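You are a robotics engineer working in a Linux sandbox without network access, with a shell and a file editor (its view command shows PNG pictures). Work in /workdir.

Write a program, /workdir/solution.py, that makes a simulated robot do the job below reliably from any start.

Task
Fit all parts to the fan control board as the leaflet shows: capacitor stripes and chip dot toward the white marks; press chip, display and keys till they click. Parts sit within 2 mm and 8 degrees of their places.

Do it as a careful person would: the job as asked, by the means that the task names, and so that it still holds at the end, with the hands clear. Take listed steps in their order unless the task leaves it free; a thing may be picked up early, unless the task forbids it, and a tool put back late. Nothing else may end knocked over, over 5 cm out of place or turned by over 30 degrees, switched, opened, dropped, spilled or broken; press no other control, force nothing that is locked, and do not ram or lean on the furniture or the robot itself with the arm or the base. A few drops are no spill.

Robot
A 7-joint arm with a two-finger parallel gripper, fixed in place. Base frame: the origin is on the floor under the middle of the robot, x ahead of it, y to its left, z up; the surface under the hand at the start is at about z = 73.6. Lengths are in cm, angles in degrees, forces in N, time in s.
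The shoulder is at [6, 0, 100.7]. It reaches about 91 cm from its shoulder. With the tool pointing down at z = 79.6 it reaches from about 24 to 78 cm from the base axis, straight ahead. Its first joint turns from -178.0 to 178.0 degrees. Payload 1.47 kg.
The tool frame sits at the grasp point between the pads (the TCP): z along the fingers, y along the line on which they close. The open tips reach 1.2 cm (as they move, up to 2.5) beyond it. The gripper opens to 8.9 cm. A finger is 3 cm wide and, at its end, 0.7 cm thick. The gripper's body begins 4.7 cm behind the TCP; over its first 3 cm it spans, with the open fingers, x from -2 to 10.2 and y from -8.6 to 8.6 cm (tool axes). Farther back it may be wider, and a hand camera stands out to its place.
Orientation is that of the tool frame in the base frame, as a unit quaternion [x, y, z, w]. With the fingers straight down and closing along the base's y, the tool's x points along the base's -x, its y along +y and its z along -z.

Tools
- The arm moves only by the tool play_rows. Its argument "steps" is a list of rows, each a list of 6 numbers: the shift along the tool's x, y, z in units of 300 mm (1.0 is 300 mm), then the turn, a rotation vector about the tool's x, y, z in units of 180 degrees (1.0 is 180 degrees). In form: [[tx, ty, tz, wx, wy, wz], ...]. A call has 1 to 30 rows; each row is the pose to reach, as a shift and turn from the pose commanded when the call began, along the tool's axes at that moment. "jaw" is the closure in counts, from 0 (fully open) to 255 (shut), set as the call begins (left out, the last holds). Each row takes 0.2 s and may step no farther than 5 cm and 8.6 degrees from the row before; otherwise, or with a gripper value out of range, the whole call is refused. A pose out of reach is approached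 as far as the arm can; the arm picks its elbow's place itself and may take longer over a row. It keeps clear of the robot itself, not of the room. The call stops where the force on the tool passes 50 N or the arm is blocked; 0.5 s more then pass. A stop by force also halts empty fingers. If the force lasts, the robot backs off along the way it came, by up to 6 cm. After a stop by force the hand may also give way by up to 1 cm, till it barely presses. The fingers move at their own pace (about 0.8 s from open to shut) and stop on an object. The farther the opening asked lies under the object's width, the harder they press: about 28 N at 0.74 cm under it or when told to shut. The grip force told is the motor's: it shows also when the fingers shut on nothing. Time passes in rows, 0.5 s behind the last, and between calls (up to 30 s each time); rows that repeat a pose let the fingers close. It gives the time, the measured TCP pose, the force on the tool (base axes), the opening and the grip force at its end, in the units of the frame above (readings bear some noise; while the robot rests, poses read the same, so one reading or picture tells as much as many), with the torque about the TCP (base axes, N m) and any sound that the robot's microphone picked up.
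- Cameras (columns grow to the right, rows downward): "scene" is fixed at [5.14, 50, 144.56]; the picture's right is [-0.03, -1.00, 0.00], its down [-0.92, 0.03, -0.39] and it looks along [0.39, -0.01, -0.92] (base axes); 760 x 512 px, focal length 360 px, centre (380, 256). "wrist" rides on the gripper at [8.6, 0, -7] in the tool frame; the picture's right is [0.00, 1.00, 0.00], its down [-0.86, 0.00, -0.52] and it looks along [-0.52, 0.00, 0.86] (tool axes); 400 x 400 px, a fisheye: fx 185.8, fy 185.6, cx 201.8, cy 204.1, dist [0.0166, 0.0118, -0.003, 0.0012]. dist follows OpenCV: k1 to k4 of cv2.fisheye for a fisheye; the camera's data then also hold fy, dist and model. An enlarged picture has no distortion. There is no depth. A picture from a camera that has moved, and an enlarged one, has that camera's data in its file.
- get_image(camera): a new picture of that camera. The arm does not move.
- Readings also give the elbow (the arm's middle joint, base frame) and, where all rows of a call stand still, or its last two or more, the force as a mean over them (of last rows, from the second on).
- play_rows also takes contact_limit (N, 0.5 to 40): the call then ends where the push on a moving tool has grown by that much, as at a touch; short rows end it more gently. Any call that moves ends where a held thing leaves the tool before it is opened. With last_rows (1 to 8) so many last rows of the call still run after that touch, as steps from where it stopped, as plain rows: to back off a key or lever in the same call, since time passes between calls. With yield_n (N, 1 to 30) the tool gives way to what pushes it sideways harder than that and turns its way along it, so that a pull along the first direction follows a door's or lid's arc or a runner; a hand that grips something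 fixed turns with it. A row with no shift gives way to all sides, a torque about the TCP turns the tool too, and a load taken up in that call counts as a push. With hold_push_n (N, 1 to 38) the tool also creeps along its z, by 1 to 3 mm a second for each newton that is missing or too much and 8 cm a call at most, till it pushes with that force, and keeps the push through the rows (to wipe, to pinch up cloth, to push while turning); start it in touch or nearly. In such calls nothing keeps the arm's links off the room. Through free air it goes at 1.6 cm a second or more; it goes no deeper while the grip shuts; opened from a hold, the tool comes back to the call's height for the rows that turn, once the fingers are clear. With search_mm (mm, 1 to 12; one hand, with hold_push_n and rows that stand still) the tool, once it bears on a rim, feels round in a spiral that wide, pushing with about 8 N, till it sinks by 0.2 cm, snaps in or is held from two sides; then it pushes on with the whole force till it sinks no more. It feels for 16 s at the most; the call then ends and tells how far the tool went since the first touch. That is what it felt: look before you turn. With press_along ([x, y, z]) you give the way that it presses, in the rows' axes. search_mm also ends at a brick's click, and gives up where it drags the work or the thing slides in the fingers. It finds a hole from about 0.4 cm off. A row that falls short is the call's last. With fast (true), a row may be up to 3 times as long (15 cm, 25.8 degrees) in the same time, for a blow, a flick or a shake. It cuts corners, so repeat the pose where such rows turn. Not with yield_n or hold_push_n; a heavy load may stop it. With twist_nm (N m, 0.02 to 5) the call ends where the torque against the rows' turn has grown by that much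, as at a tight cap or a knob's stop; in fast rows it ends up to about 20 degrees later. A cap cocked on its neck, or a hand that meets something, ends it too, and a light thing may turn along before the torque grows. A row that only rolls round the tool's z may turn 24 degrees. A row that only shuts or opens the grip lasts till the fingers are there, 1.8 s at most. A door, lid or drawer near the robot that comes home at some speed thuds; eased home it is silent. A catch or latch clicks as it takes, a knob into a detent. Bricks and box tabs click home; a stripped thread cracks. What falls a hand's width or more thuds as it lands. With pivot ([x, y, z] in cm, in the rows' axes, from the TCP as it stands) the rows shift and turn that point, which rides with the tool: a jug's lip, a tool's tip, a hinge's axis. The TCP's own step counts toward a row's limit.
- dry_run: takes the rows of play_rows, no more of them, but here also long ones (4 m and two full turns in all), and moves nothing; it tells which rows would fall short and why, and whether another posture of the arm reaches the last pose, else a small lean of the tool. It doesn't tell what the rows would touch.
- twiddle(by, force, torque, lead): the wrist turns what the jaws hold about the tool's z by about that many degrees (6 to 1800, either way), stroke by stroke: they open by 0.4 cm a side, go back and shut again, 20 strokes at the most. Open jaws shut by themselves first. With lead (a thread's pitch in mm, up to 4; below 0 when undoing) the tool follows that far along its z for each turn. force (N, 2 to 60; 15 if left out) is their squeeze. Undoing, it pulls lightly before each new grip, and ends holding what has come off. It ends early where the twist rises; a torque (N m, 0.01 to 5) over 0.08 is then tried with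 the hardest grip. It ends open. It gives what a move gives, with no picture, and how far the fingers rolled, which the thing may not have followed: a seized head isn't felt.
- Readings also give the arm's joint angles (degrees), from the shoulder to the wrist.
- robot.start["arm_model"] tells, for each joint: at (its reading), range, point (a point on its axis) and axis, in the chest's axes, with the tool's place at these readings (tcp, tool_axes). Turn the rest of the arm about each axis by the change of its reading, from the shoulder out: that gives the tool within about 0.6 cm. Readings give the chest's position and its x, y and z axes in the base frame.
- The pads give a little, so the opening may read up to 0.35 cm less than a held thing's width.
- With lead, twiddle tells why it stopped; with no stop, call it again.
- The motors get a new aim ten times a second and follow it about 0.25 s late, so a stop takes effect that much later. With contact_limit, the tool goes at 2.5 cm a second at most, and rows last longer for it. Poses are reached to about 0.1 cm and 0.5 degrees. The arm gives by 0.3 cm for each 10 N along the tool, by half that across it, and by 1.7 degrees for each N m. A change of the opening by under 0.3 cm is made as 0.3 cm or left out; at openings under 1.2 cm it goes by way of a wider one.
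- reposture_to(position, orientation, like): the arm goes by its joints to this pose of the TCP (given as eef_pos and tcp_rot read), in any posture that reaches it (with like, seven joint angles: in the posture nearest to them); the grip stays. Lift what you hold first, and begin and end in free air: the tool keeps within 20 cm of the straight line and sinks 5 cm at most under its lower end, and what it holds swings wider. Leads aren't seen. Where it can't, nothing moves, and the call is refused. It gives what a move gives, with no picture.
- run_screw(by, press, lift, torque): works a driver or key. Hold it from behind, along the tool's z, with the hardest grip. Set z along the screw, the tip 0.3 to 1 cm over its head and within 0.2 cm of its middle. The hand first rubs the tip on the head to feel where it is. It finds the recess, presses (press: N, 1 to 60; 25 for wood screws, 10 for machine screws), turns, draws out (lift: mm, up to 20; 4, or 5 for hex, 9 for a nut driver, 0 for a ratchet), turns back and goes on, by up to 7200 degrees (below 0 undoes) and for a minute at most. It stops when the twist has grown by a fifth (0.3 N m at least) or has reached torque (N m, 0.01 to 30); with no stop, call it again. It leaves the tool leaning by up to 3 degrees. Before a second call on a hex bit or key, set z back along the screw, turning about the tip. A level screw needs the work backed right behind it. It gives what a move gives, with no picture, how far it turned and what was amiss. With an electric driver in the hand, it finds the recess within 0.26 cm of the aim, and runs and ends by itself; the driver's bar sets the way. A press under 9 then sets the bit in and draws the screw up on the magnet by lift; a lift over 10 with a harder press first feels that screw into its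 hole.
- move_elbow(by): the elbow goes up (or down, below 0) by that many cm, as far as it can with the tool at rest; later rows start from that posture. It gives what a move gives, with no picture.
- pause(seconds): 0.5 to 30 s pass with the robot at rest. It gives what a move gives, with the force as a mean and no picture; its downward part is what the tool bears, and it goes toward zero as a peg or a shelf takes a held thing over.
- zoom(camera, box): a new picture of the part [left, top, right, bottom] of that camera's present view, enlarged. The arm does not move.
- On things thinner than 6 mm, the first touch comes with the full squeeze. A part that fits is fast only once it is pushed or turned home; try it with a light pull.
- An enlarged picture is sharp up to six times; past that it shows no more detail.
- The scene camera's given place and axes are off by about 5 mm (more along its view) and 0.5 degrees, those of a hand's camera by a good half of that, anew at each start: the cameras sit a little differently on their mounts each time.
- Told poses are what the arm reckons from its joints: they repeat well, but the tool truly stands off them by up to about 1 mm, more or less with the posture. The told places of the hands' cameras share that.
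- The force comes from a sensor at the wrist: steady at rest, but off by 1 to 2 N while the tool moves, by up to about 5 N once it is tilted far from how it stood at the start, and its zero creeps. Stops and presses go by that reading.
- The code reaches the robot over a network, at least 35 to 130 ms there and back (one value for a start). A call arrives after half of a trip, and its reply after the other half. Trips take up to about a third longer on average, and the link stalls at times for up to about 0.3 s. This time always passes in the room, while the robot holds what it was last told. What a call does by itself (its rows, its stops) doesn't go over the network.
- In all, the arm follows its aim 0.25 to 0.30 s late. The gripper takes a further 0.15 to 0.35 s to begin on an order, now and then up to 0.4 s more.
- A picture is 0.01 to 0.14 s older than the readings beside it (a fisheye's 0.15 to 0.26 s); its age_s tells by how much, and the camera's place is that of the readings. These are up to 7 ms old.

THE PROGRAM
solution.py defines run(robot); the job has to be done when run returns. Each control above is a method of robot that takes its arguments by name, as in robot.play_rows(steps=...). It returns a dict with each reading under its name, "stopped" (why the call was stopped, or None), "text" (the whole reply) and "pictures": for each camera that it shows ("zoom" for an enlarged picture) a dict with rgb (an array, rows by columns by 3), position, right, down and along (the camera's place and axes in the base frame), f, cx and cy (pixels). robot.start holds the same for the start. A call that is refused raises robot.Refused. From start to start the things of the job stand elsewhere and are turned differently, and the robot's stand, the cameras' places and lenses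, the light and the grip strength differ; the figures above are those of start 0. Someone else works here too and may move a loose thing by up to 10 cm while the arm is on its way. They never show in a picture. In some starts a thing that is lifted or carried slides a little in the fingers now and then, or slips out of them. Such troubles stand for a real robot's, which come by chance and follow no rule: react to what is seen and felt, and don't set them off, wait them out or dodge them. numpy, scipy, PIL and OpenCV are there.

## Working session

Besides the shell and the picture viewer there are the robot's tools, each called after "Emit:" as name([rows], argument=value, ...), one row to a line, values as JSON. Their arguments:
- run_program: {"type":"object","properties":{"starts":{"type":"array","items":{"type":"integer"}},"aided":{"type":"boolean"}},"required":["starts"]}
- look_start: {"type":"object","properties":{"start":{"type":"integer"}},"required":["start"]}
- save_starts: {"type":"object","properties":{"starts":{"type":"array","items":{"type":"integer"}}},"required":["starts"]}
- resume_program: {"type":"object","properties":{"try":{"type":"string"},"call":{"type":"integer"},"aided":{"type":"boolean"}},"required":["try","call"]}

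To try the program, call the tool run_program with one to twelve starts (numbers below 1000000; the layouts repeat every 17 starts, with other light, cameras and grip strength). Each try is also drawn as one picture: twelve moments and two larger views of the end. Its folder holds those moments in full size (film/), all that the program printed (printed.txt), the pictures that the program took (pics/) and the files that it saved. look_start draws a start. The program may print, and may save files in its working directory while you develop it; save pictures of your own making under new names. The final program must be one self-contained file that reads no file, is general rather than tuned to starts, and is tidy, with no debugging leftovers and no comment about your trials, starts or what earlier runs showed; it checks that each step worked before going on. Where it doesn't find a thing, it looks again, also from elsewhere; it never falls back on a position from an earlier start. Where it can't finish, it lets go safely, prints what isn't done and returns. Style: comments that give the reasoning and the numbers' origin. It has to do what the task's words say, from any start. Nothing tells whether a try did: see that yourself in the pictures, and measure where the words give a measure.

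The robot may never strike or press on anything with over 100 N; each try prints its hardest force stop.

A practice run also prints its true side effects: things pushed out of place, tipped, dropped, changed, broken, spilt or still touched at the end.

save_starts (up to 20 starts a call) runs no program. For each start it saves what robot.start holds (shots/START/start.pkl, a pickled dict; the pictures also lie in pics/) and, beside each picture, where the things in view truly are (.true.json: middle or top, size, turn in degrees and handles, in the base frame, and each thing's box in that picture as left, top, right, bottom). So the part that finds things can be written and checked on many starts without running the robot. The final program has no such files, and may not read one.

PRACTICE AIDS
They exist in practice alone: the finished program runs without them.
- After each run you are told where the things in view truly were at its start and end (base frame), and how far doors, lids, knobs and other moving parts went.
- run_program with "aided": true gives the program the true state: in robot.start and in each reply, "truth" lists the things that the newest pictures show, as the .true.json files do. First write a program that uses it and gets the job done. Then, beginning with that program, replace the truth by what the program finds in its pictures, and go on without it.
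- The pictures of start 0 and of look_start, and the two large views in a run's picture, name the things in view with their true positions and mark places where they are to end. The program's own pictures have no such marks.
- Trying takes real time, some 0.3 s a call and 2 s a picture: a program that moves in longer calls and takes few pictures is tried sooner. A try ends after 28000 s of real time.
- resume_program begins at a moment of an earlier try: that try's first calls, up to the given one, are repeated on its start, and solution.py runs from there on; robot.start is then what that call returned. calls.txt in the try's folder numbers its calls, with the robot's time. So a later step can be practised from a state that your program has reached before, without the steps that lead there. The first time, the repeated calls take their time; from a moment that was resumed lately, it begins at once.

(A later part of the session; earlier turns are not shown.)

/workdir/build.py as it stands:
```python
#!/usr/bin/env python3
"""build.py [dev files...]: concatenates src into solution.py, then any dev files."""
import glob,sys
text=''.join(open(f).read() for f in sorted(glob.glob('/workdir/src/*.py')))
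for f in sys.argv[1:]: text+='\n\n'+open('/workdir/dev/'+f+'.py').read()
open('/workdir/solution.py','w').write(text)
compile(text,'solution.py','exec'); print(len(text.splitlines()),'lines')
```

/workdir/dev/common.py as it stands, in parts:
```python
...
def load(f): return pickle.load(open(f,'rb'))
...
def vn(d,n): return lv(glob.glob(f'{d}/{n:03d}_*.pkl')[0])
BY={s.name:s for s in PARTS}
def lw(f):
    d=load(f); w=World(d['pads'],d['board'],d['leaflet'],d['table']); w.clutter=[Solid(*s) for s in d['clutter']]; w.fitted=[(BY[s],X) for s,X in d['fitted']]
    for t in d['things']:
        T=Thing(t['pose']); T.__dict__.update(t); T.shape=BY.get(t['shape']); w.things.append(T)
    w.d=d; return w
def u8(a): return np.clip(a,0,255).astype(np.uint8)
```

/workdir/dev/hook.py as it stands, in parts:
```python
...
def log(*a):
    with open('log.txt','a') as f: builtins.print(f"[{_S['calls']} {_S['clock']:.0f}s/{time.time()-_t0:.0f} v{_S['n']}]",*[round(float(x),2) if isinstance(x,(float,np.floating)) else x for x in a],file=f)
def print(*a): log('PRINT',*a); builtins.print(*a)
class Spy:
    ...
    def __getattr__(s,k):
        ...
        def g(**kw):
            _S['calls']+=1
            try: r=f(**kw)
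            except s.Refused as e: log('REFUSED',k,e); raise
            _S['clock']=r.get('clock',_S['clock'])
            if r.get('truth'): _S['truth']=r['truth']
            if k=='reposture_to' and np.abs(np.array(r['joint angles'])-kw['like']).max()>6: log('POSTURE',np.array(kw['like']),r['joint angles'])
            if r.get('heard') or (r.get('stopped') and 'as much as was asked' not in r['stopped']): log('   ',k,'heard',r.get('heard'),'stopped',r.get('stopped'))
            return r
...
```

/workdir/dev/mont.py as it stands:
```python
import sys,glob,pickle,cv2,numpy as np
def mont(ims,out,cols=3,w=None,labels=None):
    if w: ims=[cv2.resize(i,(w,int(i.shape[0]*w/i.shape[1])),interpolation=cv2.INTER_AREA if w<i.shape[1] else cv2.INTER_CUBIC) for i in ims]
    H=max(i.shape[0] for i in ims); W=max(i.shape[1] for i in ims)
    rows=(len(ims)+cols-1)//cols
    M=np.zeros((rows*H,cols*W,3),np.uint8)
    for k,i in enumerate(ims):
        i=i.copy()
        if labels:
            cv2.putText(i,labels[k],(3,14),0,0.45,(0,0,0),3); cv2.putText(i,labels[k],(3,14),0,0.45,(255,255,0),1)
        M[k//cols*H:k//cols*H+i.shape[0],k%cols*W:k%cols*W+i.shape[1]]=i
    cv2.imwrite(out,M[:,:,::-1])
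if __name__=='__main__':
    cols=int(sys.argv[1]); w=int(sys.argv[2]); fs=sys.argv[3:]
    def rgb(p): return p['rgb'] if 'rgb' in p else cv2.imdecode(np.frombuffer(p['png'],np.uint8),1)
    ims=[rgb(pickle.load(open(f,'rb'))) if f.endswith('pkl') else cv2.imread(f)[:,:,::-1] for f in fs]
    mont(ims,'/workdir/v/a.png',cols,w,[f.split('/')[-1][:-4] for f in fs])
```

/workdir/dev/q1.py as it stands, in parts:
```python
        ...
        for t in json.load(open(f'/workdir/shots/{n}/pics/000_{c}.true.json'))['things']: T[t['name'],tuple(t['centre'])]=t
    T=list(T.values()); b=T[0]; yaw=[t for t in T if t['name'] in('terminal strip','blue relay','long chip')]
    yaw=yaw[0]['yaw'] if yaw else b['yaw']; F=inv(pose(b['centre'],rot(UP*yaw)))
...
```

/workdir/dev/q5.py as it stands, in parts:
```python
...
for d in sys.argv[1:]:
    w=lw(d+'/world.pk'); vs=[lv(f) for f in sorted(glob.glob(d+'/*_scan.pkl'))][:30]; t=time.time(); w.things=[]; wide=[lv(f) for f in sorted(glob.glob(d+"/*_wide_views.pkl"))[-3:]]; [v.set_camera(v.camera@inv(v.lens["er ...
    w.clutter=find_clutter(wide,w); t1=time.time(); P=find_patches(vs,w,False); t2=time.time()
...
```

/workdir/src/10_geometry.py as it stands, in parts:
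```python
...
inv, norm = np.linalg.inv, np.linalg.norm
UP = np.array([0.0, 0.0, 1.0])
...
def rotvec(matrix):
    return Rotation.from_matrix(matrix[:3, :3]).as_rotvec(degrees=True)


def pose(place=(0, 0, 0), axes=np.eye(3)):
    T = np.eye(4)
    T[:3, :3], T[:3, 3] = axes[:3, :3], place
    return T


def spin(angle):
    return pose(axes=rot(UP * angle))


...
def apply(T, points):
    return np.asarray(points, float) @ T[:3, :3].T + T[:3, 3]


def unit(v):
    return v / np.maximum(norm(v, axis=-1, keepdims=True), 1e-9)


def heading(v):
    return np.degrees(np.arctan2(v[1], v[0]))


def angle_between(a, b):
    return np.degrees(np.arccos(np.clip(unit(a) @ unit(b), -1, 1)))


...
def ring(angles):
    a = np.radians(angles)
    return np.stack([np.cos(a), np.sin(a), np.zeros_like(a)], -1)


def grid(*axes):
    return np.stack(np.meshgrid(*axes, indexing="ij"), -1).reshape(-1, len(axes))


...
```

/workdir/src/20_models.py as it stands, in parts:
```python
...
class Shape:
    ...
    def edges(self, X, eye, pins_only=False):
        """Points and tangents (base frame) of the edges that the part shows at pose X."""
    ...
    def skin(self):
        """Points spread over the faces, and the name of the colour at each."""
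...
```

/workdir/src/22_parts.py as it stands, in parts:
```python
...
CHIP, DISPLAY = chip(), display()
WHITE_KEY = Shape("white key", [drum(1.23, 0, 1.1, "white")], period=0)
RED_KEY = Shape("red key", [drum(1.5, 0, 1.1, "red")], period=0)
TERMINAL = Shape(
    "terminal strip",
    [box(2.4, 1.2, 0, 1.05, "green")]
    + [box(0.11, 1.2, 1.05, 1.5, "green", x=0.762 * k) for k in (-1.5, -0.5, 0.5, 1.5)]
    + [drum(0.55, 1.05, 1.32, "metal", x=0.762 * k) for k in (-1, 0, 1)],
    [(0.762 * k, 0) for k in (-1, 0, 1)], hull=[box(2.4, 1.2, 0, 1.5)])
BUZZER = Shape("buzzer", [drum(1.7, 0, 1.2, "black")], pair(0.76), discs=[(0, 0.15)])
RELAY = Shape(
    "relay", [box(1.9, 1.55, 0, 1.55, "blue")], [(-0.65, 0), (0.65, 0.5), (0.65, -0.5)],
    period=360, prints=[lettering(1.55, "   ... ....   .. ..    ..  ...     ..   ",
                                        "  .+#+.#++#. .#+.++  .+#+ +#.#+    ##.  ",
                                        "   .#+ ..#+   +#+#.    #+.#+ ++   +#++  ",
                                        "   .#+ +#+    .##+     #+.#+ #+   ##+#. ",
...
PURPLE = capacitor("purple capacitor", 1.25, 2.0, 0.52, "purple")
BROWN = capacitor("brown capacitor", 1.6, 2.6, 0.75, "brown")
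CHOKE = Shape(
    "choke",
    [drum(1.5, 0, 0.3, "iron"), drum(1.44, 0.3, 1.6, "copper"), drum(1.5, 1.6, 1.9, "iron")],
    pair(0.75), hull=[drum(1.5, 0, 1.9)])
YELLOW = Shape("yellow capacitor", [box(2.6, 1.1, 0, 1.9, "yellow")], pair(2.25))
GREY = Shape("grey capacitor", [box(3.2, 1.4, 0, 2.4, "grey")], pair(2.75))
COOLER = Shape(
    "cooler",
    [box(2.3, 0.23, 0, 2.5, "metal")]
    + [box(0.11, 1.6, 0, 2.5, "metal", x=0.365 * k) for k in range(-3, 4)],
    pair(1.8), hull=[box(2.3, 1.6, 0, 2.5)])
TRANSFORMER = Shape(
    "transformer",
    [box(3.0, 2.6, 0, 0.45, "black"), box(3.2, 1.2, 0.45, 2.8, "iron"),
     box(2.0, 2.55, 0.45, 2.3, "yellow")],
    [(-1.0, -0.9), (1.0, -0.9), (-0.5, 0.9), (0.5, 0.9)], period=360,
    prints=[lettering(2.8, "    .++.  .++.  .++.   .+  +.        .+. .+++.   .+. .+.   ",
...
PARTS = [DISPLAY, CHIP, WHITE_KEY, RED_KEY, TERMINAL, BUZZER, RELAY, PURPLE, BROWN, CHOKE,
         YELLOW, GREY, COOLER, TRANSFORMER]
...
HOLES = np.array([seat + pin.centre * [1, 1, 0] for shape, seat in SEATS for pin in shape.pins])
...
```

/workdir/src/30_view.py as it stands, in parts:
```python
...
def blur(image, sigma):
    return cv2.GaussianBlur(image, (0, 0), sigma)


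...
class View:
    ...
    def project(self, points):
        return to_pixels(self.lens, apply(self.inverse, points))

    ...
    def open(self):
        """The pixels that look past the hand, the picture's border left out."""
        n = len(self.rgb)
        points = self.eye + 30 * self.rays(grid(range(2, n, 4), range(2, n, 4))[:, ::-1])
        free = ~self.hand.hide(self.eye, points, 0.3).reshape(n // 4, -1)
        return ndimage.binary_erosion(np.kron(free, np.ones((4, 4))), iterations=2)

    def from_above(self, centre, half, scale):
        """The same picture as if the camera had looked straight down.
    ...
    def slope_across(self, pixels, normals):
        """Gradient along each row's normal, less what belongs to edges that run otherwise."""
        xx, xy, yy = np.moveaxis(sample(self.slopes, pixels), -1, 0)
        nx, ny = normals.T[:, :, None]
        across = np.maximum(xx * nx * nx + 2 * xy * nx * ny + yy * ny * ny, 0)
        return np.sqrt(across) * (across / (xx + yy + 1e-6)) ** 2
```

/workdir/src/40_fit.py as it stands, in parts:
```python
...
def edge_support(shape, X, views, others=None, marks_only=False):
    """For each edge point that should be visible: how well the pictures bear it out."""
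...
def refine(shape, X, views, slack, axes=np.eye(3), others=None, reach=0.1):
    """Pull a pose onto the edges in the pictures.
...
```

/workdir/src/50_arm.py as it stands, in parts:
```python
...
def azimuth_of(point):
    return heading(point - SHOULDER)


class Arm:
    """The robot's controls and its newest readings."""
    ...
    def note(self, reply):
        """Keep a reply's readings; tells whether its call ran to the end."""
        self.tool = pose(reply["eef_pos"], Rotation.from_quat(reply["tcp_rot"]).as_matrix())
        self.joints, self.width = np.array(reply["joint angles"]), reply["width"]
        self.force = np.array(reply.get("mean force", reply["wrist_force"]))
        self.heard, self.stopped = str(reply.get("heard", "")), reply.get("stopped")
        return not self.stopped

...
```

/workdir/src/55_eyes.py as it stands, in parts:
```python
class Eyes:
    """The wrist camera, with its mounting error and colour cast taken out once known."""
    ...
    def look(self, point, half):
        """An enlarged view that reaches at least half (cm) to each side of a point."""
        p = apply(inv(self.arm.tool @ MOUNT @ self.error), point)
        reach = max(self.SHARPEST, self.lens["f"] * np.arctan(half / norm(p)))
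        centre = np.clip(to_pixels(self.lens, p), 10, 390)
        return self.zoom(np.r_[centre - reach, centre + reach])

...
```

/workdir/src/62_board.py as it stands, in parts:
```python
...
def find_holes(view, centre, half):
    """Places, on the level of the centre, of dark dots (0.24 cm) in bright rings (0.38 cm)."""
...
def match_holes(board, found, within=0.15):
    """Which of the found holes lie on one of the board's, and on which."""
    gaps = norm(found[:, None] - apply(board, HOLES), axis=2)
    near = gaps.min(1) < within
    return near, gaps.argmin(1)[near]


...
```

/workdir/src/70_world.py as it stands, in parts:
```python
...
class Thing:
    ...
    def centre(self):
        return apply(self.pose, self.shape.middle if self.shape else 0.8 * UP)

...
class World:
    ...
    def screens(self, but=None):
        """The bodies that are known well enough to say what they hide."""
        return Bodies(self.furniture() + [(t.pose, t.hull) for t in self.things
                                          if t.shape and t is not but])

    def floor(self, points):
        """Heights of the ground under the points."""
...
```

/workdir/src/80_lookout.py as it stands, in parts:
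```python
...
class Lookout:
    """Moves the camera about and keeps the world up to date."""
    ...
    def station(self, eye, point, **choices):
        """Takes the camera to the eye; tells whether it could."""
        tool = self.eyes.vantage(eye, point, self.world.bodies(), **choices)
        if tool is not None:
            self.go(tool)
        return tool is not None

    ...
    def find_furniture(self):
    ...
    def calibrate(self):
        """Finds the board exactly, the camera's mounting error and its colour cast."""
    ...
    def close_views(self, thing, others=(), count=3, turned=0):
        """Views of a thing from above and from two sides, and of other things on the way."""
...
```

```bash
cd /workdir/dev && cat > r1.py <<'E'
from common import *
class Stop(Exception): pass
for d,n in (('../runs/014_start22',56),('../runs/014_start25',131),('../runs/014_start33',137)):
    w=lw(d+'/world.pk'); v=vn(d,n)
    print(d,'q',v.lens['q'],v.tool[:3,3])
    for k in range(n-5,n): print('   ',vn(d,k).lens['q'])
    done=[np.array([float(x) for x in l.split('] [')[1].split(']')[0].split()]) for l in open(d+'/log.txt') if '] [' in l and l.split('] ')[1].startswith('[')]
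    class R:
        start=dict(eef_pos=v.tool[:3,3],tcp_rot=Rotation.from_matrix(v.tool[:3,:3]).as_quat(),width=8.87,wrist_force=[0,0,0],**{'joint angles':v.lens['q']})
        def get_image(s,camera): return dict(pictures=dict(wrist=json.load(open('../start0/pics/000_wrist.json'))))
        def reposture_to(s,position,like,orientation):
            print('  ->',np.array(like),np.array(position)); return dict(eef_pos=position,tcp_rot=orientation,width=8.87,wrist_force=[0,0,0],**{'joint angles':like})
    arm=Arm(R()); eyes=Eyes(arm); L=Lookout(arm,eyes); L.world=w; eyes.look=lambda *a:print('look')
    todo=[t for t in w.things[:25] if min(norm(t.centre-c) for c in done)>.1]
    t=min(todo,key=lambda t:norm(t.centre-arm.tip)); print(t.centre)
    try: L.close_views(t)
    except Trouble as e: print(e)
E
python3 r1.py; ls ../runs/014_start22 | grep -v pkl; tail -3 ../runs/014_start22/calls.txt
```

```text
../runs/014_start22 q [  -7.4  -13.8    3.4  166.7  130.3    4.2 -134. ] [34.35 -6.73 79.4 ]
    [31.6 35.4 -0.1 88.6  0.1 56.  57.1]
    [31.6 35.4 -0.1 88.6  0.1 56.  57.1]
    [ -4.7   1.   -2.9 164.6 -46.5 -18.3  21.3]
    [  2.9 -14.4  -2.4 147.1  -0.7  47.3   0.7]
    [ 16.   20.2  -0.9 115.2   0.3  44.6  59.4]
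[32.438 26.057 74.16 ]
  -> [ 44.526 -30.732   0.019 160.182   0.012  50.55   -0.05 ] [26.32  19.999 88.14 ]
look
  -> [ 61.591   8.899  -0.133 131.478   0.032  39.623  61.85 ] [27.564 39.646 82.746]
look
  -> [102.615 -15.258 -41.133 153.457 147.498 -27.202 -45.65 ] [23.94  19.905 82.98 ]
look
../runs/014_start25 q [ 75.9  73.1  -0.1  42.2 -12.9  20.4  16.4] [27.36 83.85 84.23]
    [ 88.   21.7   3.9 101.3  -1.6  57.    1. ]
    [100.7  41.5   2.1  79.1  -1.5  59.3  11.6]
    [ 83.   19.1   2.  115.   -1.   45.8  39. ]
    [ 76.1  72.8  -0.1  42.8 -13.   20.1  16.7]
    [69.4 59.1  0.7 58.2 -0.7 32.5  0.5]
[-24.555  94.197  75.22 ]
  -> [112.664  69.014  -0.028  44.528  -8.893  21.793  11.6  ] [-27.002  79.93   87.551]
look
  -> [102.612  74.665   0.049  36.866   4.213  38.655  -7.95 ] [-12.881  81.042  80.442]
look
  -> [107.975  64.284  -0.033  56.196   0.064  29.519  -0.05 ] [-18.983  77.083  80.442]
look
../runs/014_start33 q [22.1 65.4 -0.5 58.1 -1.5 11.5 47.1] [84.43 31.43 83.63]
    [ 30.3  37.9   1.1  93.5  -1.8  33.4 -42.9]
    [33.9 63.5  0.3 42.2 -1.6 59.3  5.6]
    [28.1 67.6 -4.8 36.2  6.  61.3 40.8]
    [ 21.6  56.8   0.9  57.3   1.2  50.9 -97.6]
    [24.4 68.1 -0.9 43.5 -1.2 38.5  3.7]
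[92.532 33.769 74.65 ]
  -> [24.035 68.267  0.013 42.861 -2.182 38.92   4.05 ] [81.762 33.399 83.999]
look
  -> [21.833 65.416 -0.016 58.182 -1.765 11.408 47.1  ] [84.366 31.466 83.558]
look
no free way leads there
calls.txt
film
film.png
log.txt
pics
printed.txt
solution.py
world.pk
85 74.4 s zoom
86 79.2 s reposture_to
87 79.3 s zoom
```

```bash
cd /workdir/dev && cat > r2.py <<'E'
from common import *
d='../runs/014_start'+sys.argv[1]
w=lw(d+'/world.pk')
for t in w.d['truth'][:8]: print(t)
ims=[]
for k,g in sorted(w.d['groups'].items()):
    for n in g:
        v=vn(d,n); im=cv2.resize(u8(v.rgb),(170,170),interpolation=cv2.INTER_AREA); cv2.putText(im,str(k),(2,12),0,.4,(255,255,0)); ims.append(im)
mont(ims,'/workdir/v/a.png',9)
E
python3 r2.py 20; cat mont.py; grep -n "def coarse" -A45 dims.py | head -80
```

```text
{'name': 'fan control board', 'centre': [44.7, 44.4, 75.5], 'size': [28.4, 13.2, 4.0], 'yaw': -56.0, 'tilt': 0, 'foot_top_z': [73.5, 77.5]}
{'name': 'round buzzer', 'centre': [12.1, 75.9, 74.3], 'size': [1.7, 1.7, 1.7], 'yaw': 120.0, 'tilt': 31, 'foot_top_z': [73.1, 75.4]}
{'name': 'terminal strip', 'centre': [20.0, 63.8, 75.4], 'size': [2.4, 1.2, 2.0], 'yaw': -49.0, 'tilt': 0, 'foot_top_z': [74.4, 76.4]}
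{'name': 'blue relay', 'centre': [24.0, 67.4, 75.5], 'size': [1.9, 1.6, 2.0], 'yaw': -49.0, 'tilt': 0, 'foot_top_z': [74.4, 76.5]}
{'name': 'blue relay', 'centre': [27.5, 63.4, 75.5], 'size': [1.9, 1.6, 2.0], 'yaw': -49.0, 'tilt': 0, 'foot_top_z': [74.4, 76.5]}
{'name': 'blue relay', 'centre': [31.0, 59.4, 75.5], 'size': [1.9, 1.6, 2.0], 'yaw': -49.0, 'tilt': 0, 'foot_top_z': [74.4, 76.5]}
{'name': 'small purple capacitor', 'centre': [62.1, 24.0, 75.7], 'size': [1.3, 1.3, 2.5], 'yaw': 131.0, 'tilt': 0, 'foot_top_z': [74.4, 76.9]}
{'name': 'small purple capacitor', 'centre': [65.6, 20.0, 75.7], 'size': [1.3, 1.3, 2.5], 'yaw': -49.0, 'tilt': 0, 'foot_top_z': [74.4, 76.9]}
import sys,glob,pickle,cv2,numpy as np
def mont(ims,out,cols=3,w=None,labels=None):
    if w: ims=[cv2.resize(i,(w,int(i.shape[0]*w/i.shape[1])),interpolation=cv2.INTER_AREA if w<i.shape[1] else cv2.INTER_CUBIC) for i in ims]
    H=max(i.shape[0] for i in ims); W=max(i.shape[1] for i in ims)
    rows=(len(ims)+cols-1)//cols
    M=np.zeros((rows*H,cols*W,3),np.uint8)
    for k,i in enumerate(ims):
        i=i.copy()
        if labels:
            cv2.putText(i,labels[k],(3,14),0,0.45,(0,0,0),3); cv2.putText(i,labels[k],(3,14),0,0.45,(255,255,0),1)
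        M[k//cols*H:k//cols*H+i.shape[0],k%cols*W:k%cols*W+i.shape[1]]=i
    cv2.imwrite(out,M[:,:,::-1])
if __name__=='__main__':
    cols=int(sys.argv[1]); w=int(sys.argv[2]); fs=sys.argv[3:]
    def rgb(p): return p['rgb'] if 'rgb' in p else cv2.imdecode(np.frombuffer(p['png'],np.uint8),1)
    ims=[rgb(pickle.load(open(f,'rb'))) if f.endswith('pkl') else cv2.imread(f)[:,:,::-1] for f in fs]
    mont(ims,'/workdir/v/a.png',cols,w,[f.split('/')[-1][:-4] for f in fs])
2:def coarse(shape,views,centre,floor,rests,keep=4,window=1.0):
3-    S=14; flats=[v.from_above(centre,window+shape.radius*1.5+.5,S) for v in views]; maps=[]
4-    for f in flats:
5-        n=f.valid.shape[0]; px=grid(range(n),range(n))[:,::-1].reshape(n,n,2); m=[]
6-        for a in ring(np.arange(8)*22.5):
7-            s=f.slope_across(px,np.tile(a[:2],(n,1))); m.append(blur((s**2/(s**2+(4*f.grain)**2)).astype(np.float32),.7))
8-        w=round(window*S); maps.append(np.lib.stride_tricks.sliding_window_view(np.array(m),(2*w+1,2*w+1),(1,2)))
9-    out=[]
10-    for R,z in rests:
11-        for yaw in range(0,360,8):
12-            Q=rot(UP*yaw)@R; X=pose(np.r_[(centre-Q@shape.middle)[:2],floor+z],Q); tot=0;cnt=0
13-            for f,m in zip(flats,maps):
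14-                P,T=shape.edges(X,f.eye); u=f.project(P); d=f.project(P+.01*T)-u
15-                k=np.round((heading(d.T)+90)/22.5).astype(int)%8; u=np.clip(np.round(u).astype(int)-w,0,m.shape[1]-1)
16-                tot=tot+m[k,u[:,1],u[:,0]].sum(0); cnt+=len(k)
17-            i,j=np.unravel_index(tot.argmax(),tot.shape); out.append((tot.max()/cnt,pose([(j-w)/S,(w-i)/S,0])@X))
18-    out.sort(key=lambda o:-o[0]); return out[:keep]
19-def draw(v,shape,X,others=None,k=1,im=None):
20-    if im is None: im=cv2.resize(np.clip(v.rgb,0,255).astype(np.uint8),None,fx=k,fy=k,interpolation=cv2.INTER_CUBIC)
21-    P,T=shape.edges(X,v.eye); P=P[v.shows(P,others)]
22-    for u in v.project(P): cv2.circle(im,tuple(np.round(((u+.5)*k-.5)*16).astype(int).tolist()),10,(0,255,255),-1,cv2.LINE_AA,4)
23-    return im
24-def fins(L,W,Ht,t,web): return [box(t,W,0,Ht,'a',x=k*(L-t)/6) for k in range(-3,4)]+[box(L,web,0,Ht,'a')]
25-D={
26-'blue_relay':(lambda L,W,h:Shape('r',[box(L,W,0,h,'b')]),[1.9,1.55,1.55]),
27-'terminal_strip':(lambda L,W,h,h2,t,d,h3:Shape('t',[box(L,W,0,h,'g')]+[box(t,W,h,h2,'g',x=k*(L-t)/3) for k in(-1.5,-.5,.5,1.5)]+[drum(d,h,h3,None,x=k*.762) for k in(-1,0,1)]),[2.4,1.2,1.0,1.5,.1,.5,1.2]),
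28-'small_purple_capacitor':(lambda d,h,r,s:Shape('p',[drum(d,0,h,'p')],discs=[(0,r)],stripe=s*50,period=360),[1.25,2,.43,.64]),
29-'tall_brown_capacitor':(lambda d,h,r,s:Shape('p',[drum(d,0,h,'p')],pins=pair(.75),discs=[(0,r)],stripe=s*50,period=360),[1.6,2.6,.56,.64]),
30-'yellow_filter_capacitor':(lambda L,W,h:Shape('r',[box(L,W,0,h,'b')],pins=pair(2.25)),[2.6,1.1,1.9]),
31-'grey_motor_capacitor':(lambda L,W,h:Shape('r',[box(L,W,0,h,'b')],pins=pair(2.75)),[3.2,1.4,2.4]),
32-'finned_board_cooler':(lambda *a:Shape('r',fins(*a),pins=pair(1.8)),[2.3,1.6,2.5,.1,.2]),
33-'copper_choke':(lambda d,h,f,g,c:Shape('c',[drum(d,0,f,'k'),drum(c,f,h-g,'c'),drum(d,h-g,h,'k')],pins=pair(.75)),[1.5,1.9,.28,.28,1.42]),
34-'round_buzzer':(lambda d,h,r:Shape('p',[drum(d,0,h,'p')],pins=pair(.76),discs=[(0,r)]),[1.7,1.2,.15]),
35-'small_transformer':(lambda a,b,c,L,W,h,l,w,lo,hi:Shape('t',[box(a,b,0,c,'k'),box(L,W,c,h,'g'),box(l,w,lo,hi,'y')]),[2.7,2.6,.4,3.2,1.2,2.8,2.1,2.5,.6,2.3]),
36-'long_chip':(lambda L,W,h,l,w,h2,x,r:Shape('t',[box(L,W,0,h,'k'),box(l,w,0,h2,None)],discs=[(x,r)]),[3.7,1.35,.5,3.5,1.6,.25,-1.5,.22]),
37-'display':(lambda L,W,h:Shape('r',[box(L,W,0,h,'b')]),[2.5,1.9,.8]),
38-'white_key':(lambda d,h:Shape('p',[drum(d,0,h,'p')],period=0),[1.2,1.1]),
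39-'red_key':(lambda d,h:Shape('p',[drum(d,0,h,'p')],period=0),[1.4,1.1]),
40-}
41-EX={'display':[41,30.1,75],'white_key':[39.8,-27.3,75],'red_key':[32,-20.3,73.6]}
42-def groups(name):
43-    for run,cal in (('005_start9','9'),('005_start14','14'),('006_start9','9')):
44-        X,B=load(f'/workdir/dev/cal{cal}.pk'); fs=sorted(glob.glob(f'/workdir/runs/{run}/*_{name}.pkl')); tz=B[2,3]-3.28
45-        for g in range(0,len(fs),3):
46-            ps=[load(f) for f in fs[g:g+3]]
47-            if name in EX: t=dict(centre=EX[name],tilt=0)
```

View /workdir/v/a.png

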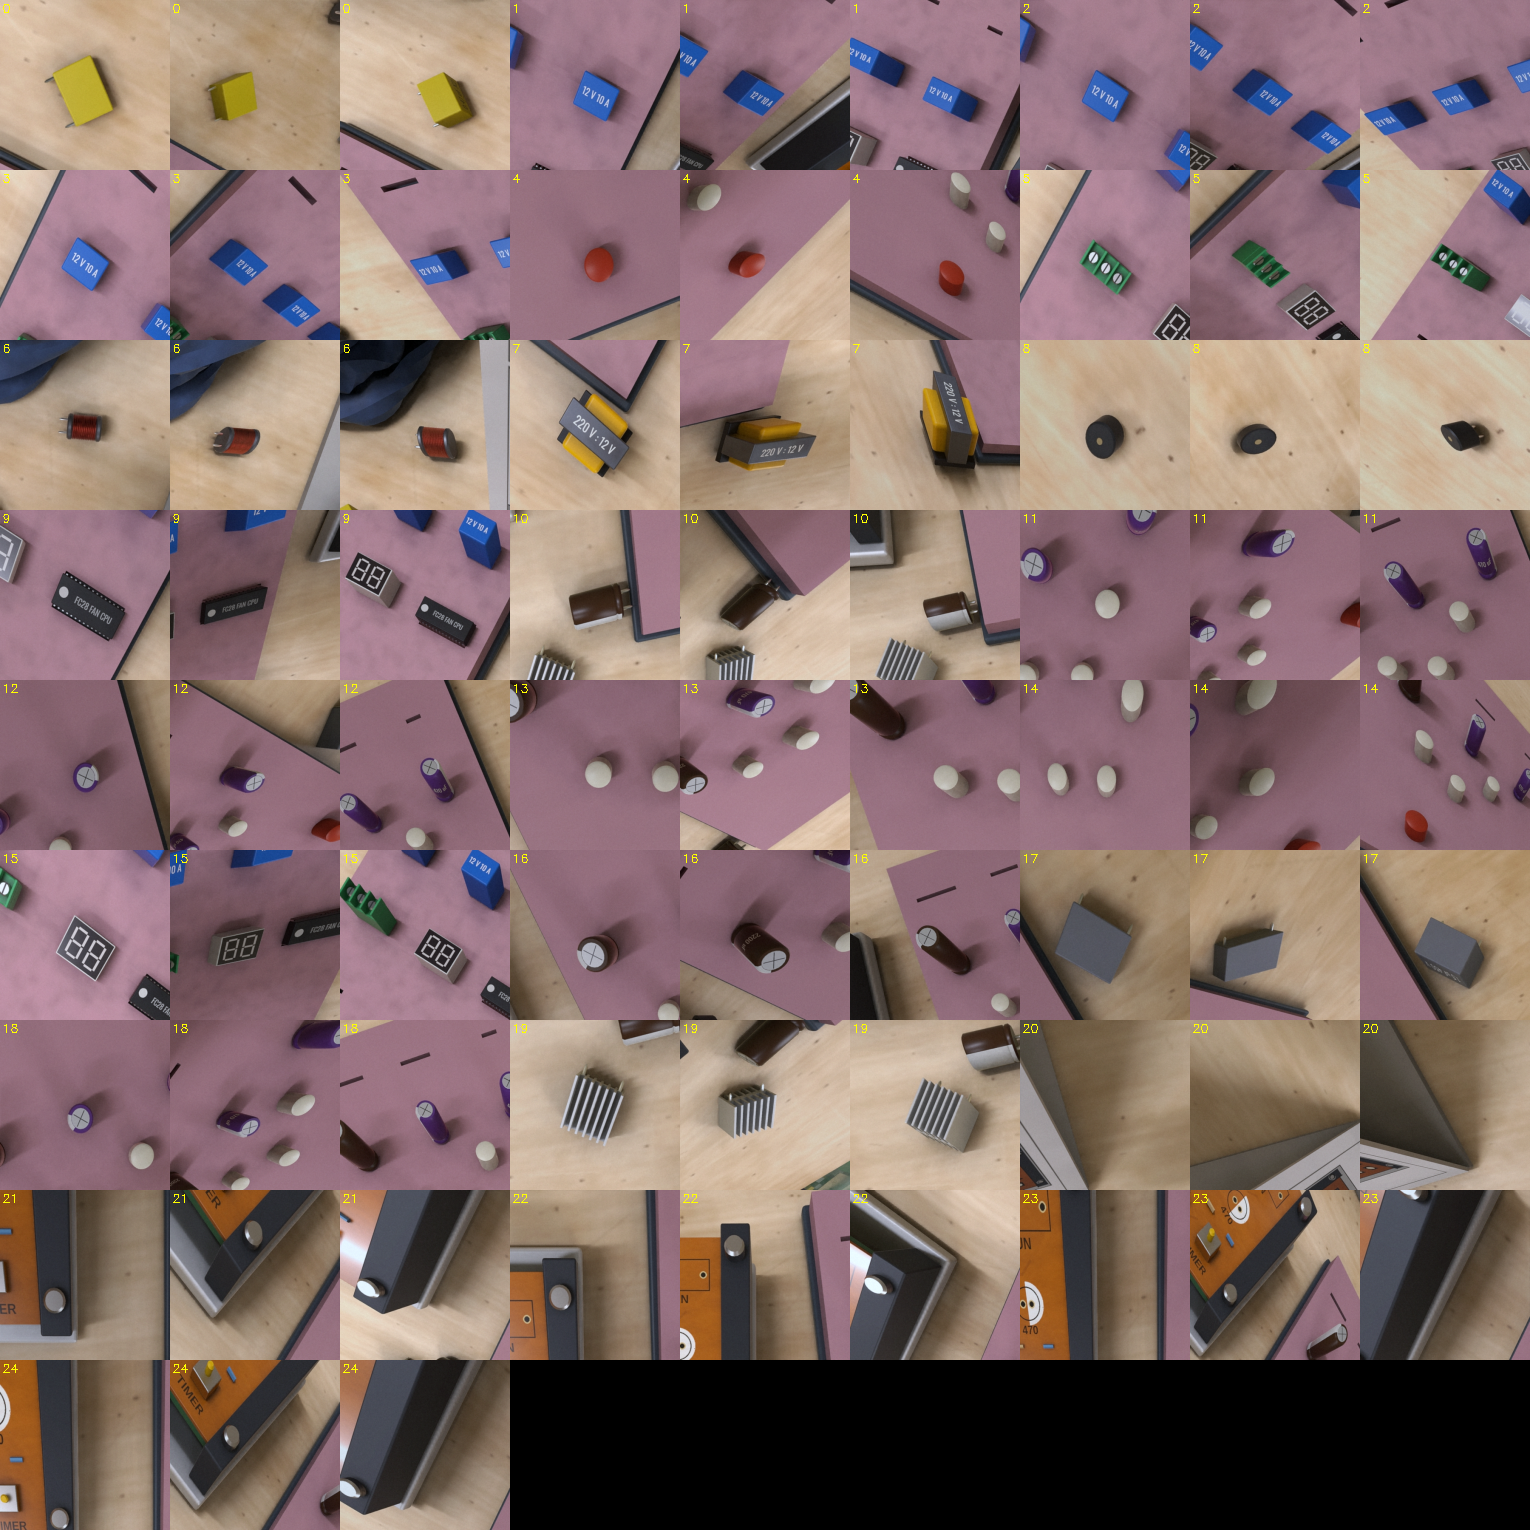

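```bash
cd /workdir/dev && cat > r3.py <<'E'
from common import *
for s in PARTS:
    print(s.name,len(s.points),len(s.skin[0]),sorted({(int(round(angle_between(X[:3,2],UP))),*(np.abs(X[2,:2]).round(1).tolist() if not s.round else []),int(u)) for X,u in s.rests}))
for d in sorted(glob.glob('../runs/014_start*')):
    w=lw(d+'/world.pk'); print(d[-7:],[round(heading(X[:3,0])) for X in w.pads],[(t['name'].split()[-2][:5]+t['name'].split()[-1][:3],t['tilt'],int(t['yaw']),round(t['foot_top_z'][0]-w.table[2,3].item(),1)) for t in w.d['truth'] if t['size'][0]<5 and any(k in t['name'] for k in('buzz','chok','purple','brown','key','term','transf','displ'))])
E
python3 r3.py
```

```text
display 324 207 [(0, 0.0, 0.0, 44), (90, 0.0, 1.0, 22), (90, 1.0, 0.0, 17), (180, 0.0, 0.0, 67)]
chip 184 202 [(0, 0.0, 0.0, 47), (90, 0.0, 1.0, 19), (90, 1.0, 0.0, 7), (180, 0.0, 0.0, 70)]
white key 60 80 [(0, 47), (90, 7), (180, 47)]
red key 72 90 [(0, 53), (90, 7), (180, 53)]
terminal strip 374 314 [(49, 0.8, 0.0, 9), (90, 0.0, 1.0, 51), (90, 1.0, 0.0, 26), (180, 0.0, 0.0, 38)]
buzzer 89 124 [(31, 12), (90, 7), (180, 54)]
relay 156 190 [(0, 0.0, 0.0, 10), (90, 0.0, 1.0, 45), (90, 1.0, 0.0, 39), (180, 0.0, 0.0, 44)]
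purple capacitor 81 122 [(90, 7), (180, 31)]
brown capacitor 103 201 [(90, 7), (180, 31)]
choke 214 190 [(90, 7), (180, 38)]
yellow capacitor 172 254 [(90, 0.0, 1.0, 59), (90, 1.0, 0.0, 22), (180, 0.0, 0.0, 30)]
grey capacitor 216 366 [(90, 0.0, 1.0, 59), (90, 1.0, 0.0, 23), (180, 0.0, 0.0, 30)]
cooler 904 1108 [(90, 0.0, 1.0, 55), (90, 1.0, 0.0, 34), (180, 0.0, 0.0, 32)]
transformer 518 723 [(0, 0.0, 0.0, 20), (90, 1.0, 0.0, 20), (91, 0.0, 1.0, 34), (143, 0.0, 0.6, 13), (180, 0.0, 0.0, 23)]
_start0 [-46, -47] [('roundbuz', 31, 57, -0.5), ('termistr', 0, -47, 0.8), ('purplcap', 0, 133, 0.8), ('purplcap', 0, -47, 0.8), ('browncap', 90, -155, -0.2), ('browncap', 0, 133, 0.8), ('coppecho', 90, -120, -0.2), ('smalltra', 0, -84, -0.1), ('smalltra', 0, -83, -0.1)]
start20 [-49, -49] [('roundbuz', 31, 120, -0.4), ('termistr', 0, -49, 0.9), ('purplcap', 0, 131, 0.9), ('purplcap', 0, -49, 0.9), ('browncap', 90, -137, -0.1), ('browncap', 0, 131, 0.9), ('coppecho', 90, -121, -0.0), ('smalltra', 0, -54, -0.0)]
start21 [-95, -95] [('roundbuz', 31, -73, -0.4), ('termistr', 0, -95, 0.9), ('purplcap', 0, 85, 0.9), ('purplcap', 0, -95, 0.9), ('browncap', 90, -124, -0.3), ('browncap', 0, 85, 0.9), ('coppecho', 90, -125, -0.2), ('smalltra', 0, 70, -0.0), ('two-ddis', 0, -95, 1.0)]
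start22 [-42, -42] [('roundbuz', 0, -166, 0.9), ('termistr', 0, -42, 0.8), ('purplcap', 0, 138, 0.8), ('purplcap', 0, -42, 0.8), ('browncap', 90, -82, -0.2), ('browncap', 0, 138, 0.8), ('coppecho', 90, 39, -0.3), ('smalltra', 0, 76, -0.1)]
start24 [-49, -49] [('roundbuz', 31, -126, -0.5), ('termistr', 0, -48, 0.9), ('purplcap', 0, 132, 0.9), ('purplcap', 0, -48, 0.9), ('browncap', 90, 110, -0.3), ('browncap', 0, 132, 0.9), ('coppecho', 90, -142, -0.2), ('smalltra', 0, -22, -0.0)]
start25 [-40, -40] [('roundbuz', 31, 154, -0.4), ('termistr', 0, -40, 0.9), ('purplcap', 0, 140, 0.9), ('purplcap', 0, -40, 0.9), ('browncap', 90, 180, -0.3), ('browncap', 0, 140, 0.9), ('coppecho', 90, -122, -0.1), ('smalltra', 0, -68, -0.0)]
start27 [-45, -45] [('roundbuz', 31, -166, -0.5), ('termistr', 0, -45, 0.8), ('purplcap', 0, -79, 0.8), ('purplcap', 0, -45, 0.8), ('browncap', 90, -96, -0.3), ('browncap', 0, 135, 0.8), ('coppecho', 90, -174, -0.1), ('smalltra', 0, -125, -0.1)]
start28 [-46, -45] [('roundbuz', 0, -135, 0.9), ('termistr', 0, -45, 0.9), ('purplcap', 0, 135, 0.9), ('purplcap', 0, -45, 0.9), ('browncap', 90, 40, -0.3), ('browncap', 0, 135, 0.9), ('coppecho', 90, 83, -0.1), ('smalltra', 0, 17, 0.0)]
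start29 [-87, -87] [('roundbuz', 4, 112, 0.8), ('termistr', 0, -87, 0.9), ('purplcap', 0, 93, 0.9), ('purplcap', 0, -87, 0.9), ('browncap', 90, -28, -0.2), ('browncap', 0, 93, 0.9), ('coppecho', 90, 86, -0.3), ('smalltra', 0, -152, -0.0)]
start31 [-90, -90] [('roundbuz', 31, -141, -0.4), ('termistr', 0, -91, 0.9), ('purplcap', 0, 89, 0.9), ('purplcap', 0, -91, 0.9), ('browncap', 90, 20, -0.2), ('browncap', 0, 89, 0.9), ('coppecho', 90, 84, -0.2), ('smalltra', 0, -63, -0.0)]
start32 [-43, -43] [('roundbuz', 31, 55, -0.4), ('termistr', 0, -43, 0.9), ('purplcap', 0, 137, 0.9), ('purplcap', 0, -43, 0.9), ('browncap', 90, 61, -0.0), ('browncap', 0, 137, 0.9), ('coppecho', 90, 145, -0.2), ('smalltra', 0, -34, -0.0)]
start33 [-97, -97] [('roundbuz', 31, 39, -0.5), ('termistr', 0, -97, 0.9), ('purplcap', 0, 83, 0.9), ('purplcap', 0, -97, 0.9), ('browncap', 90, 176, -0.2), ('browncap', 0, 83, 0.9), ('coppecho', 90, -1, -0.1), ('smalltra', 0, 129, 0.0)]
```

```bash
cd /workdir && cat > src/45_identify.py <<'E'


# ---------------------------------------------------------------------------
# Telling which part lies somewhere, and how
# ---------------------------------------------------------------------------

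def stances(shape, on_foam):
    """One rest for each way of lying that looks different; in foam the pins may be sunk."""
    found = {}
    for X, _ in [(pose(), 90)] * on_foam + shape.rests:
        key = np.round([X[2, 2], X[2, 3] / 2, abs(X[2, 0]) * (not shape.round)], 1)
        found.setdefault(tuple(key), X)
    return list(found.values())


class Search:
    """Slides a part's edges over views of a spot, at every yaw."""

    SCALE = 12  # pixels per cm

    def __init__(self, views, centre, reach):
        self.centre, self.steps = centre, round(reach * self.SCALE)
        self.flats = [view.from_above(centre, reach + 4.0, self.SCALE) for view in views]
        self.windows = []
        for flat in self.flats:
            n = len(flat.valid)
            pixels = grid(range(n), range(n))[:, ::-1].reshape(n, n, 2)
            slopes = np.array([flat.slope_across(pixels, np.tile(normal[:2], (n, 1)))
                               for normal in ring(np.arange(8) * 22.5)], np.float32) ** 2
            maps = [blur(m * flat.valid, 0.7) for m in slopes / (slopes + (4 * flat.grain) ** 2)]
            self.windows.append(np.lib.stride_tricks.sliding_window_view(
                np.array(maps), [2 * self.steps + 1] * 2, (1, 2)))

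    def slide(self, shape, X):
        total = count = 0
        for flat, windows in zip(self.flats, self.windows):
            points, tangents = shape.edges(X, flat.eye)
            points, tangents = (a[::len(a) // 100 + 1] for a in (points, tangents))
            pixels = flat.project(points)
            ways = heading((flat.project(points + 0.01 * tangents) - pixels).T)
            u, v = np.clip(np.round(pixels).astype(int) - self.steps, 0, windows.shape[1] - 1).T
            total = total + windows[np.round(ways / 22.5 + 4).astype(int) % 8, v, u].sum(0)
            count += len(points)
        i, j = np.subtract(np.unravel_index(total.argmax(), total.shape), self.steps) / self.SCALE
        return total.max() / count, pose([j, -i, 0]) @ X

    def poses(self, shape, floor, on_foam):
        found = []
        for stance in stances(shape, on_foam):
            span = 360 if abs(stance[2, 2]) < 0.99 else 1 if shape.round else 180
            tried = []
            for yaw in range(0, span, 9):
                X = spin(yaw) @ stance
                X[:3, 3] += [*(self.centre - apply(X, shape.middle))[:2], floor]
                tried.append(self.slide(shape, X))
            found.append(max(tried, key=lambda entry: entry[0]))
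        return sorted(found, key=lambda entry: -entry[0])
E
cd dev && cat > r4.py <<'E'
from common import *
from multiprocessing import Pool
NM={'round buzzer':BUZZER,'terminal strip':TERMINAL,'blue relay':RELAY,'small purple capacitor':PURPLE,'tall brown capacitor':BROWN,'copper choke':CHOKE,'yellow filter capacitor':YELLOW,'grey motor capacitor':GREY,'finned board cooler':COOLER,'small transformer':TRANSFORMER,'long chip':CHIP,'two-digit display':DISPLAY,'cream key cap':WHITE_KEY,'red key cap':RED_KEY}
def job(d):
    cv2.setNumThreads(1)
    w=lw(d+'/world.pk'); out=[]
    for k,g in sorted(w.d['groups'].items()):
        if not g: continue
        p=w.things[k]; vs=[vn(d,n) for n in g]; t0=time.time()
        T=[t for v in vs[:1] for t in v.lens['truth'] if t['name'] in NM and norm((p.centre-t['centre'])[:2])<1.5]
        if not T: continue
        t=T[0]; sh=NM[t['name']]; fl=w.floor(p.centre)[0]
        S=Search(vs,np.r_[p.centre[:2],fl+.8],1.2); c=S.poses(sh,fl,bool(fl>w.table[2,3]+1)); t1=time.time(); scr=w.screens()
        R=[refine(sh,X,vs,[.3,.3,.05,1,1,8],others=scr) for _,X in c[:2]]; sc=[edge_support(sh,X,vs,scr).mean() for X in R]; X=R[np.argmax(sc)]
        e=apply(X,UP*(sh.height+sh.foot)/2)-t['centre']
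        out.append((d,k,g,sh.name,X,max(sc),e,t,[round(float(x[0]),2) for x in c],t1-t0,time.time()-t1))
    return out
if __name__=='__main__':
    R=sum(Pool(2).map(job,sorted(glob.glob('../runs/014_start*'))),[]); pickle.dump(R,open('id0.pk','wb'))
    for s in PARTS:
        r=[x for x in R if x[3]==s.name]
        if r: print(s.name,len(r),'t',np.mean([x[-2:] for x in r],0),'sup',np.sort([x[5] for x in r]).round(2)[[0,1,len(r)//2,-1]],'err',np.sort([norm(x[6]) for x in r]).round(2)[::-1][:8],r[0][8])
E
export OMP_NUM_THREADS=1 OPENBLAS_NUM_THREADS=1; time python3 r4.py
```

```text
Traceback (most recent call last):
  File "/workdir/dev/r4.py", line 22, in <module>
    if r: print(s.name,len(r),'t',np.mean([x[-2:] for x in r],0),'sup',np.sort([x[5] for x in r]).round(2)[[0,1,len(r)//2,-1]],'err',np.sort([norm(x[6]) for x in r]).round(2)[::-1][:8],r[0][8])
                                                                       ~~~~~~~~~~~~~~~~~~~~~~~~~~~~~~~~~~~^^^^^^^^^^^^^^^^^^^^
IndexError: index 1 is out of bounds for axis 0 with size 1

real	0m17.589s
user	0m30.653s
sys	0m0.467s
```

```bash
cd /workdir/dev && cat > r5.py <<'E'
from common import *
R=load('id0.pk')
for s in PARTS:
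    r=[x for x in R if x[3]==s.name]
    if r: print(s.name,len(r),'t',np.mean([x[-2:] for x in r],0),'sup',np.percentile([x[5] for x in r],[0,20,50,100]).round(2),'err',np.sort([norm(x[6]) for x in r]).round(2)[::-1][:8],r[0][8])
E
python3 r5.py
```

```text
display 1 t [0.075 0.071] sup [0.74 0.74 0.74 0.74] err [0.14] [0.73, 0.7, 0.62, 0.51, 0.4]
chip 9 t [0.072 0.067] sup [0.47 0.52 0.54 0.64] err [0.6  0.56 0.48 0.42 0.42 0.4  0.36 0.32] [0.56, 0.53, 0.42, 0.42, 0.38]
terminal strip 9 t [0.308 0.101] sup [0.48 0.54 0.57 0.69] err [0.59 0.57 0.52 0.2  0.18 0.1  0.09 0.07] [0.65, 0.63, 0.48, 0.46, 0.4]
buzzer 9 t [0.11  0.076] sup [0.35 0.46 0.53 0.65] err [1.03 0.24 0.23 0.2  0.15 0.11 0.1  0.09] [0.76, 0.51, 0.48]
relay 27 t [0.162 0.077] sup [0.36 0.5  0.54 0.87] err [0.43 0.25 0.22 0.2  0.19 0.19 0.19 0.19] [0.74, 0.63, 0.58, 0.49, 0.47]
purple capacitor 18 t [0.078 0.081] sup [0.43 0.5  0.55 0.71] err [0.21 0.18 0.17 0.16 0.16 0.16 0.11 0.11] [0.77, 0.64, 0.48]
brown capacitor 17 t [0.077 0.084] sup [0.36 0.42 0.49 0.67] err [0.51 0.45 0.2  0.19 0.18 0.18 0.18 0.17] [0.52, 0.28]
choke 9 t [0.084 0.093] sup [0.4  0.43 0.47 0.53] err [0.76 0.39 0.32 0.27 0.19 0.16 0.13 0.08] [0.64, 0.4]
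yellow capacitor 9 t [0.104 0.077] sup [0.45 0.49 0.53 0.82] err [0.24 0.21 0.2  0.2  0.2  0.16 0.09 0.08] [0.58, 0.27, 0.24]
grey capacitor 8 t [0.106 0.08 ] sup [0.41 0.46 0.53 0.61] err [0.56 0.49 0.28 0.12 0.12 0.08 0.02 0.01] [0.62, 0.28, 0.23]
cooler 7 t [0.124 0.115] sup [0.51 0.52 0.56 0.7 ] err [0.51 0.19 0.18 0.17 0.14 0.09 0.08] [0.5, 0.43, 0.42]
transformer 8 t [0.23  0.099] sup [0.25 0.4  0.45 0.55] err [0.37 0.22 0.19 0.16 0.16 0.13 0.1  0.07] [0.57, 0.43, 0.37, 0.37, 0.37]
```

```bash
cd /workdir/dev && cat > r6.py <<'E'
from common import *
R=load('id0.pk'); ims=[]
for x in R:
    d,k,g,name,X=x[:5]
    if name in('relay',):
        vs=[vn(d,n) for n in g]; sh=BY[name]; o=[]
        for v in vs:
            c=apply(X,sh.middle); z=unit(c-v.eye); a=unit(np.cross(v.camera[:3,1],z)); ax=np.c_[a,np.cross(z,a),z]
            Y=refine(sh,X,[v],[.3,.3,.001,.01,.01,.01],ax,reach=.15); o.append((ax.T@(Y-X)[:3,3])[:2].round(2).tolist()+[round(float(edge_support(sh,Y,[v]).mean()),2),v.lens.get('age_s')])
        print(d[-7:],k,x[6].round(2),round(x[5],2),o)
E
python3 r6.py
```

```text
_start0 2 [-0.05  0.1   0.05] 0.54 [[0.02, -0.06, 0.79, 0.188], [0.01, 0.0, 0.87, 0.194], [-0.06, 0.09, 0.88, 0.204]]
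_start0 3 [-0.13  0.09  0.1 ] 0.66 [[0.01, 0.01, 0.71, 0.179], [-0.02, 0.01, 0.67, 0.2], [0.0, -0.02, 0.74, 0.18]]
_start0 4 [-0.1   0.05  0.16] 0.62 [[-0.0, -0.01, 0.86, 0.176], [-0.01, 0.02, 0.79, 0.203], [-0.03, -0.07, 0.75, 0.203]]
start20 1 [-0.16  0.1   0.06] 0.66 [[0.12, 0.01, 0.85, 0.192], [-0.01, 0.02, 0.82, 0.173], [0.0, -0.01, 0.9, 0.191]]
start20 2 [-0.    0.09 -0.01] 0.58 [[-0.01, 0.05, 0.76, 0.186], [-0.09, 0.1, 0.84, 0.174], [-0.01, -0.01, 0.8, 0.17]]
start20 3 [-0.16  0.08 -0.08] 0.42 [[0.1, 0.06, 0.55, 0.167], [-0.07, 0.07, 0.53, 0.182], [-0.01, -0.01, 0.66, 0.161]]
start21 2 [-0.08  0.1  -0.09] 0.65 [[0.17, 0.05, 0.75, 0.21], [0.0, 0.01, 0.91, 0.19], [-0.0, -0.0, 0.86, 0.188]]
start21 3 [-0.05 -0.    0.03] 0.87 [[-0.02, 0.01, 0.91, 0.208], [0.01, 0.01, 0.92, 0.183], [0.01, -0.0, 0.85, 0.179]]
start21 4 [-0.11  0.02  0.01] 0.54 [[-0.07, -0.09, 0.86, 0.208], [0.0, 0.0, 0.89, 0.182], [0.06, -0.07, 0.86, 0.204]]
start24 1 [ 0.1   0.02 -0.01] 0.54 [[-0.02, -0.0, 0.87, 0.168], [-0.16, 0.16, 0.79, 0.161], [0.02, -0.01, 0.89, 0.183]]
start24 2 [ 0.13  0.03 -0.1 ] 0.53 [[0.05, -0.05, 0.77, 0.161], [-0.01, 0.2, 0.77, 0.188], [-0.01, -0.0, 0.91, 0.19]]
start24 3 [ 0.18 -0.04  0.02] 0.5 [[-0.15, -0.08, 0.82, 0.171], [-0.31, 0.26, 0.74, 0.181], [-0.0, -0.0, 0.89, 0.163]]
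start27 3 [0.01 0.17 0.01] 0.61 [[-0.07, 0.11, 0.84, 0.176], [0.0, 0.0, 0.93, 0.164], [0.16, 0.24, 0.9, 0.162]]
start27 5 [-0.08  0.11  0.02] 0.54 [[-0.04, 0.02, 0.79, 0.176], [0.01, 0.0, 0.87, 0.187], [0.06, 0.1, 0.79, 0.165]]
start27 6 [-0.12  0.1   0.03] 0.61 [[0.05, 0.03, 0.79, 0.17], [-0.0, -0.0, 0.88, 0.162], [0.08, 0.16, 0.85, 0.163]]
start28 3 [-0.1   0.12 -0.05] 0.5 [[0.01, 0.05, 0.64, 0.244], [-0.09, 0.07, 0.65, 0.215], [-0.01, -0.01, 0.65, 0.245]]
start28 4 [-0.06  0.11 -0.14] 0.46 [[0.05, 0.15, 0.79, 0.221], [-0.03, 0.05, 0.28, 0.233], [-0.0, 0.0, 0.89, 0.237]]
start28 5 [ 0.14 -0.19 -0.09] 0.4 [[-0.17, -0.08, 0.53, 0.233], [-0.15, 0.14, 0.39, 0.224], [-0.01, -0.0, 0.5, 0.239]]
start29 2 [-0.07 -0.09  0.  ] 0.53 [[-0.12, -0.09, 0.79, 0.199], [0.02, -0.12, 0.83, 0.189], [-0.01, 0.01, 0.84, 0.189]]
start29 3 [-0.06 -0.04  0.02] 0.53 [[-0.05, -0.07, 0.78, 0.209], [0.04, -0.13, 0.85, 0.199], [-0.0, 0.01, 0.88, 0.208]]
start29 4 [-0.   -0.    0.01] 0.61 [[0.01, 0.02, 0.82, 0.208], [0.02, -0.13, 0.84, 0.202], [-0.0, -0.0, 0.91, 0.208]]
start31 2 [-0.06 -0.2  -0.07] 0.57 [[-0.08, -0.05, 0.77, 0.222], [0.0, -0.0, 0.89, 0.194], [-0.05, 0.08, 0.83, 0.204]]
start31 4 [-0.03 -0.13 -0.14] 0.36 [[-0.07, -0.05, 0.33, 0.194], [0.03, -0.01, 0.41, 0.192], [-0.03, 0.05, 0.44, 0.196]]
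start31 5 [-0.14 -0.08 -0.01] 0.54 [[0.01, -0.07, 0.8, 0.221], [0.05, -0.14, 0.89, 0.193], [0.0, 0.0, 0.9, 0.223]]
start32 2 [ 0.04 -0.06 -0.07] 0.73 [[-0.0, -0.0, 0.77, 0.169], [-0.01, 0.02, 0.79, 0.152], [-0.01, -0.02, 0.82, 0.171]]
start32 3 [ 0.17 -0.01  0.4 ] 0.51 [[-0.01, 0.01, 0.8, 0.168], [-0.3, 0.06, 0.41, 0.156], [0.01, -0.01, 0.73, 0.17]]
start32 4 [0.13 0.04 0.02] 0.59 [[0.0, 0.06, 0.82, 0.162], [-0.11, 0.1, 0.87, 0.158], [-0.01, 0.0, 0.91, 0.154]]
```

```bash
cd /workdir && cat > dev/t11.py <<'E'
def run(robot):
    robot=Spy(robot)
    try:
        arm=Arm(robot); eyes=Eyes(arm); L=Lookout(arm,eyes)
        L.find_furniture(); w=L.world; L.calibrate()
        c=apply(w.board,[-6,0,0])
        for tilt,az in ((0,0),(42,0),(42,120),(42,240),(0,0),(42,60),(42,180),(42,300),(25,90)):
            way=UP*np.cos(np.radians(tilt))+ring(az+azimuth_of(c))*np.sin(np.radians(tilt))
            if not L.station(c+21*way,c): continue
            o=[]; vs=[]
            for k in range(6):
                if k in(3,4,5): arm.note(robot.pause(seconds=.5))
                vs.append(eyes.look(c,4))
            log(tilt,az,arm.joints)
            for v in vs:
                f=find_holes(v,c,5); near,which=match_holes(w.board,f,.45)
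                log('    ',v.eye-vs[-1].eye,rotvec(v.camera@inv(vs[-1].camera)),near.sum(),(f[near]-apply(w.board,HOLES[which])).mean(0)[:2])
    except Exception: log(traceback.format_exc())
E
python3 build.py hook t11
```

```text
1525 lines
```

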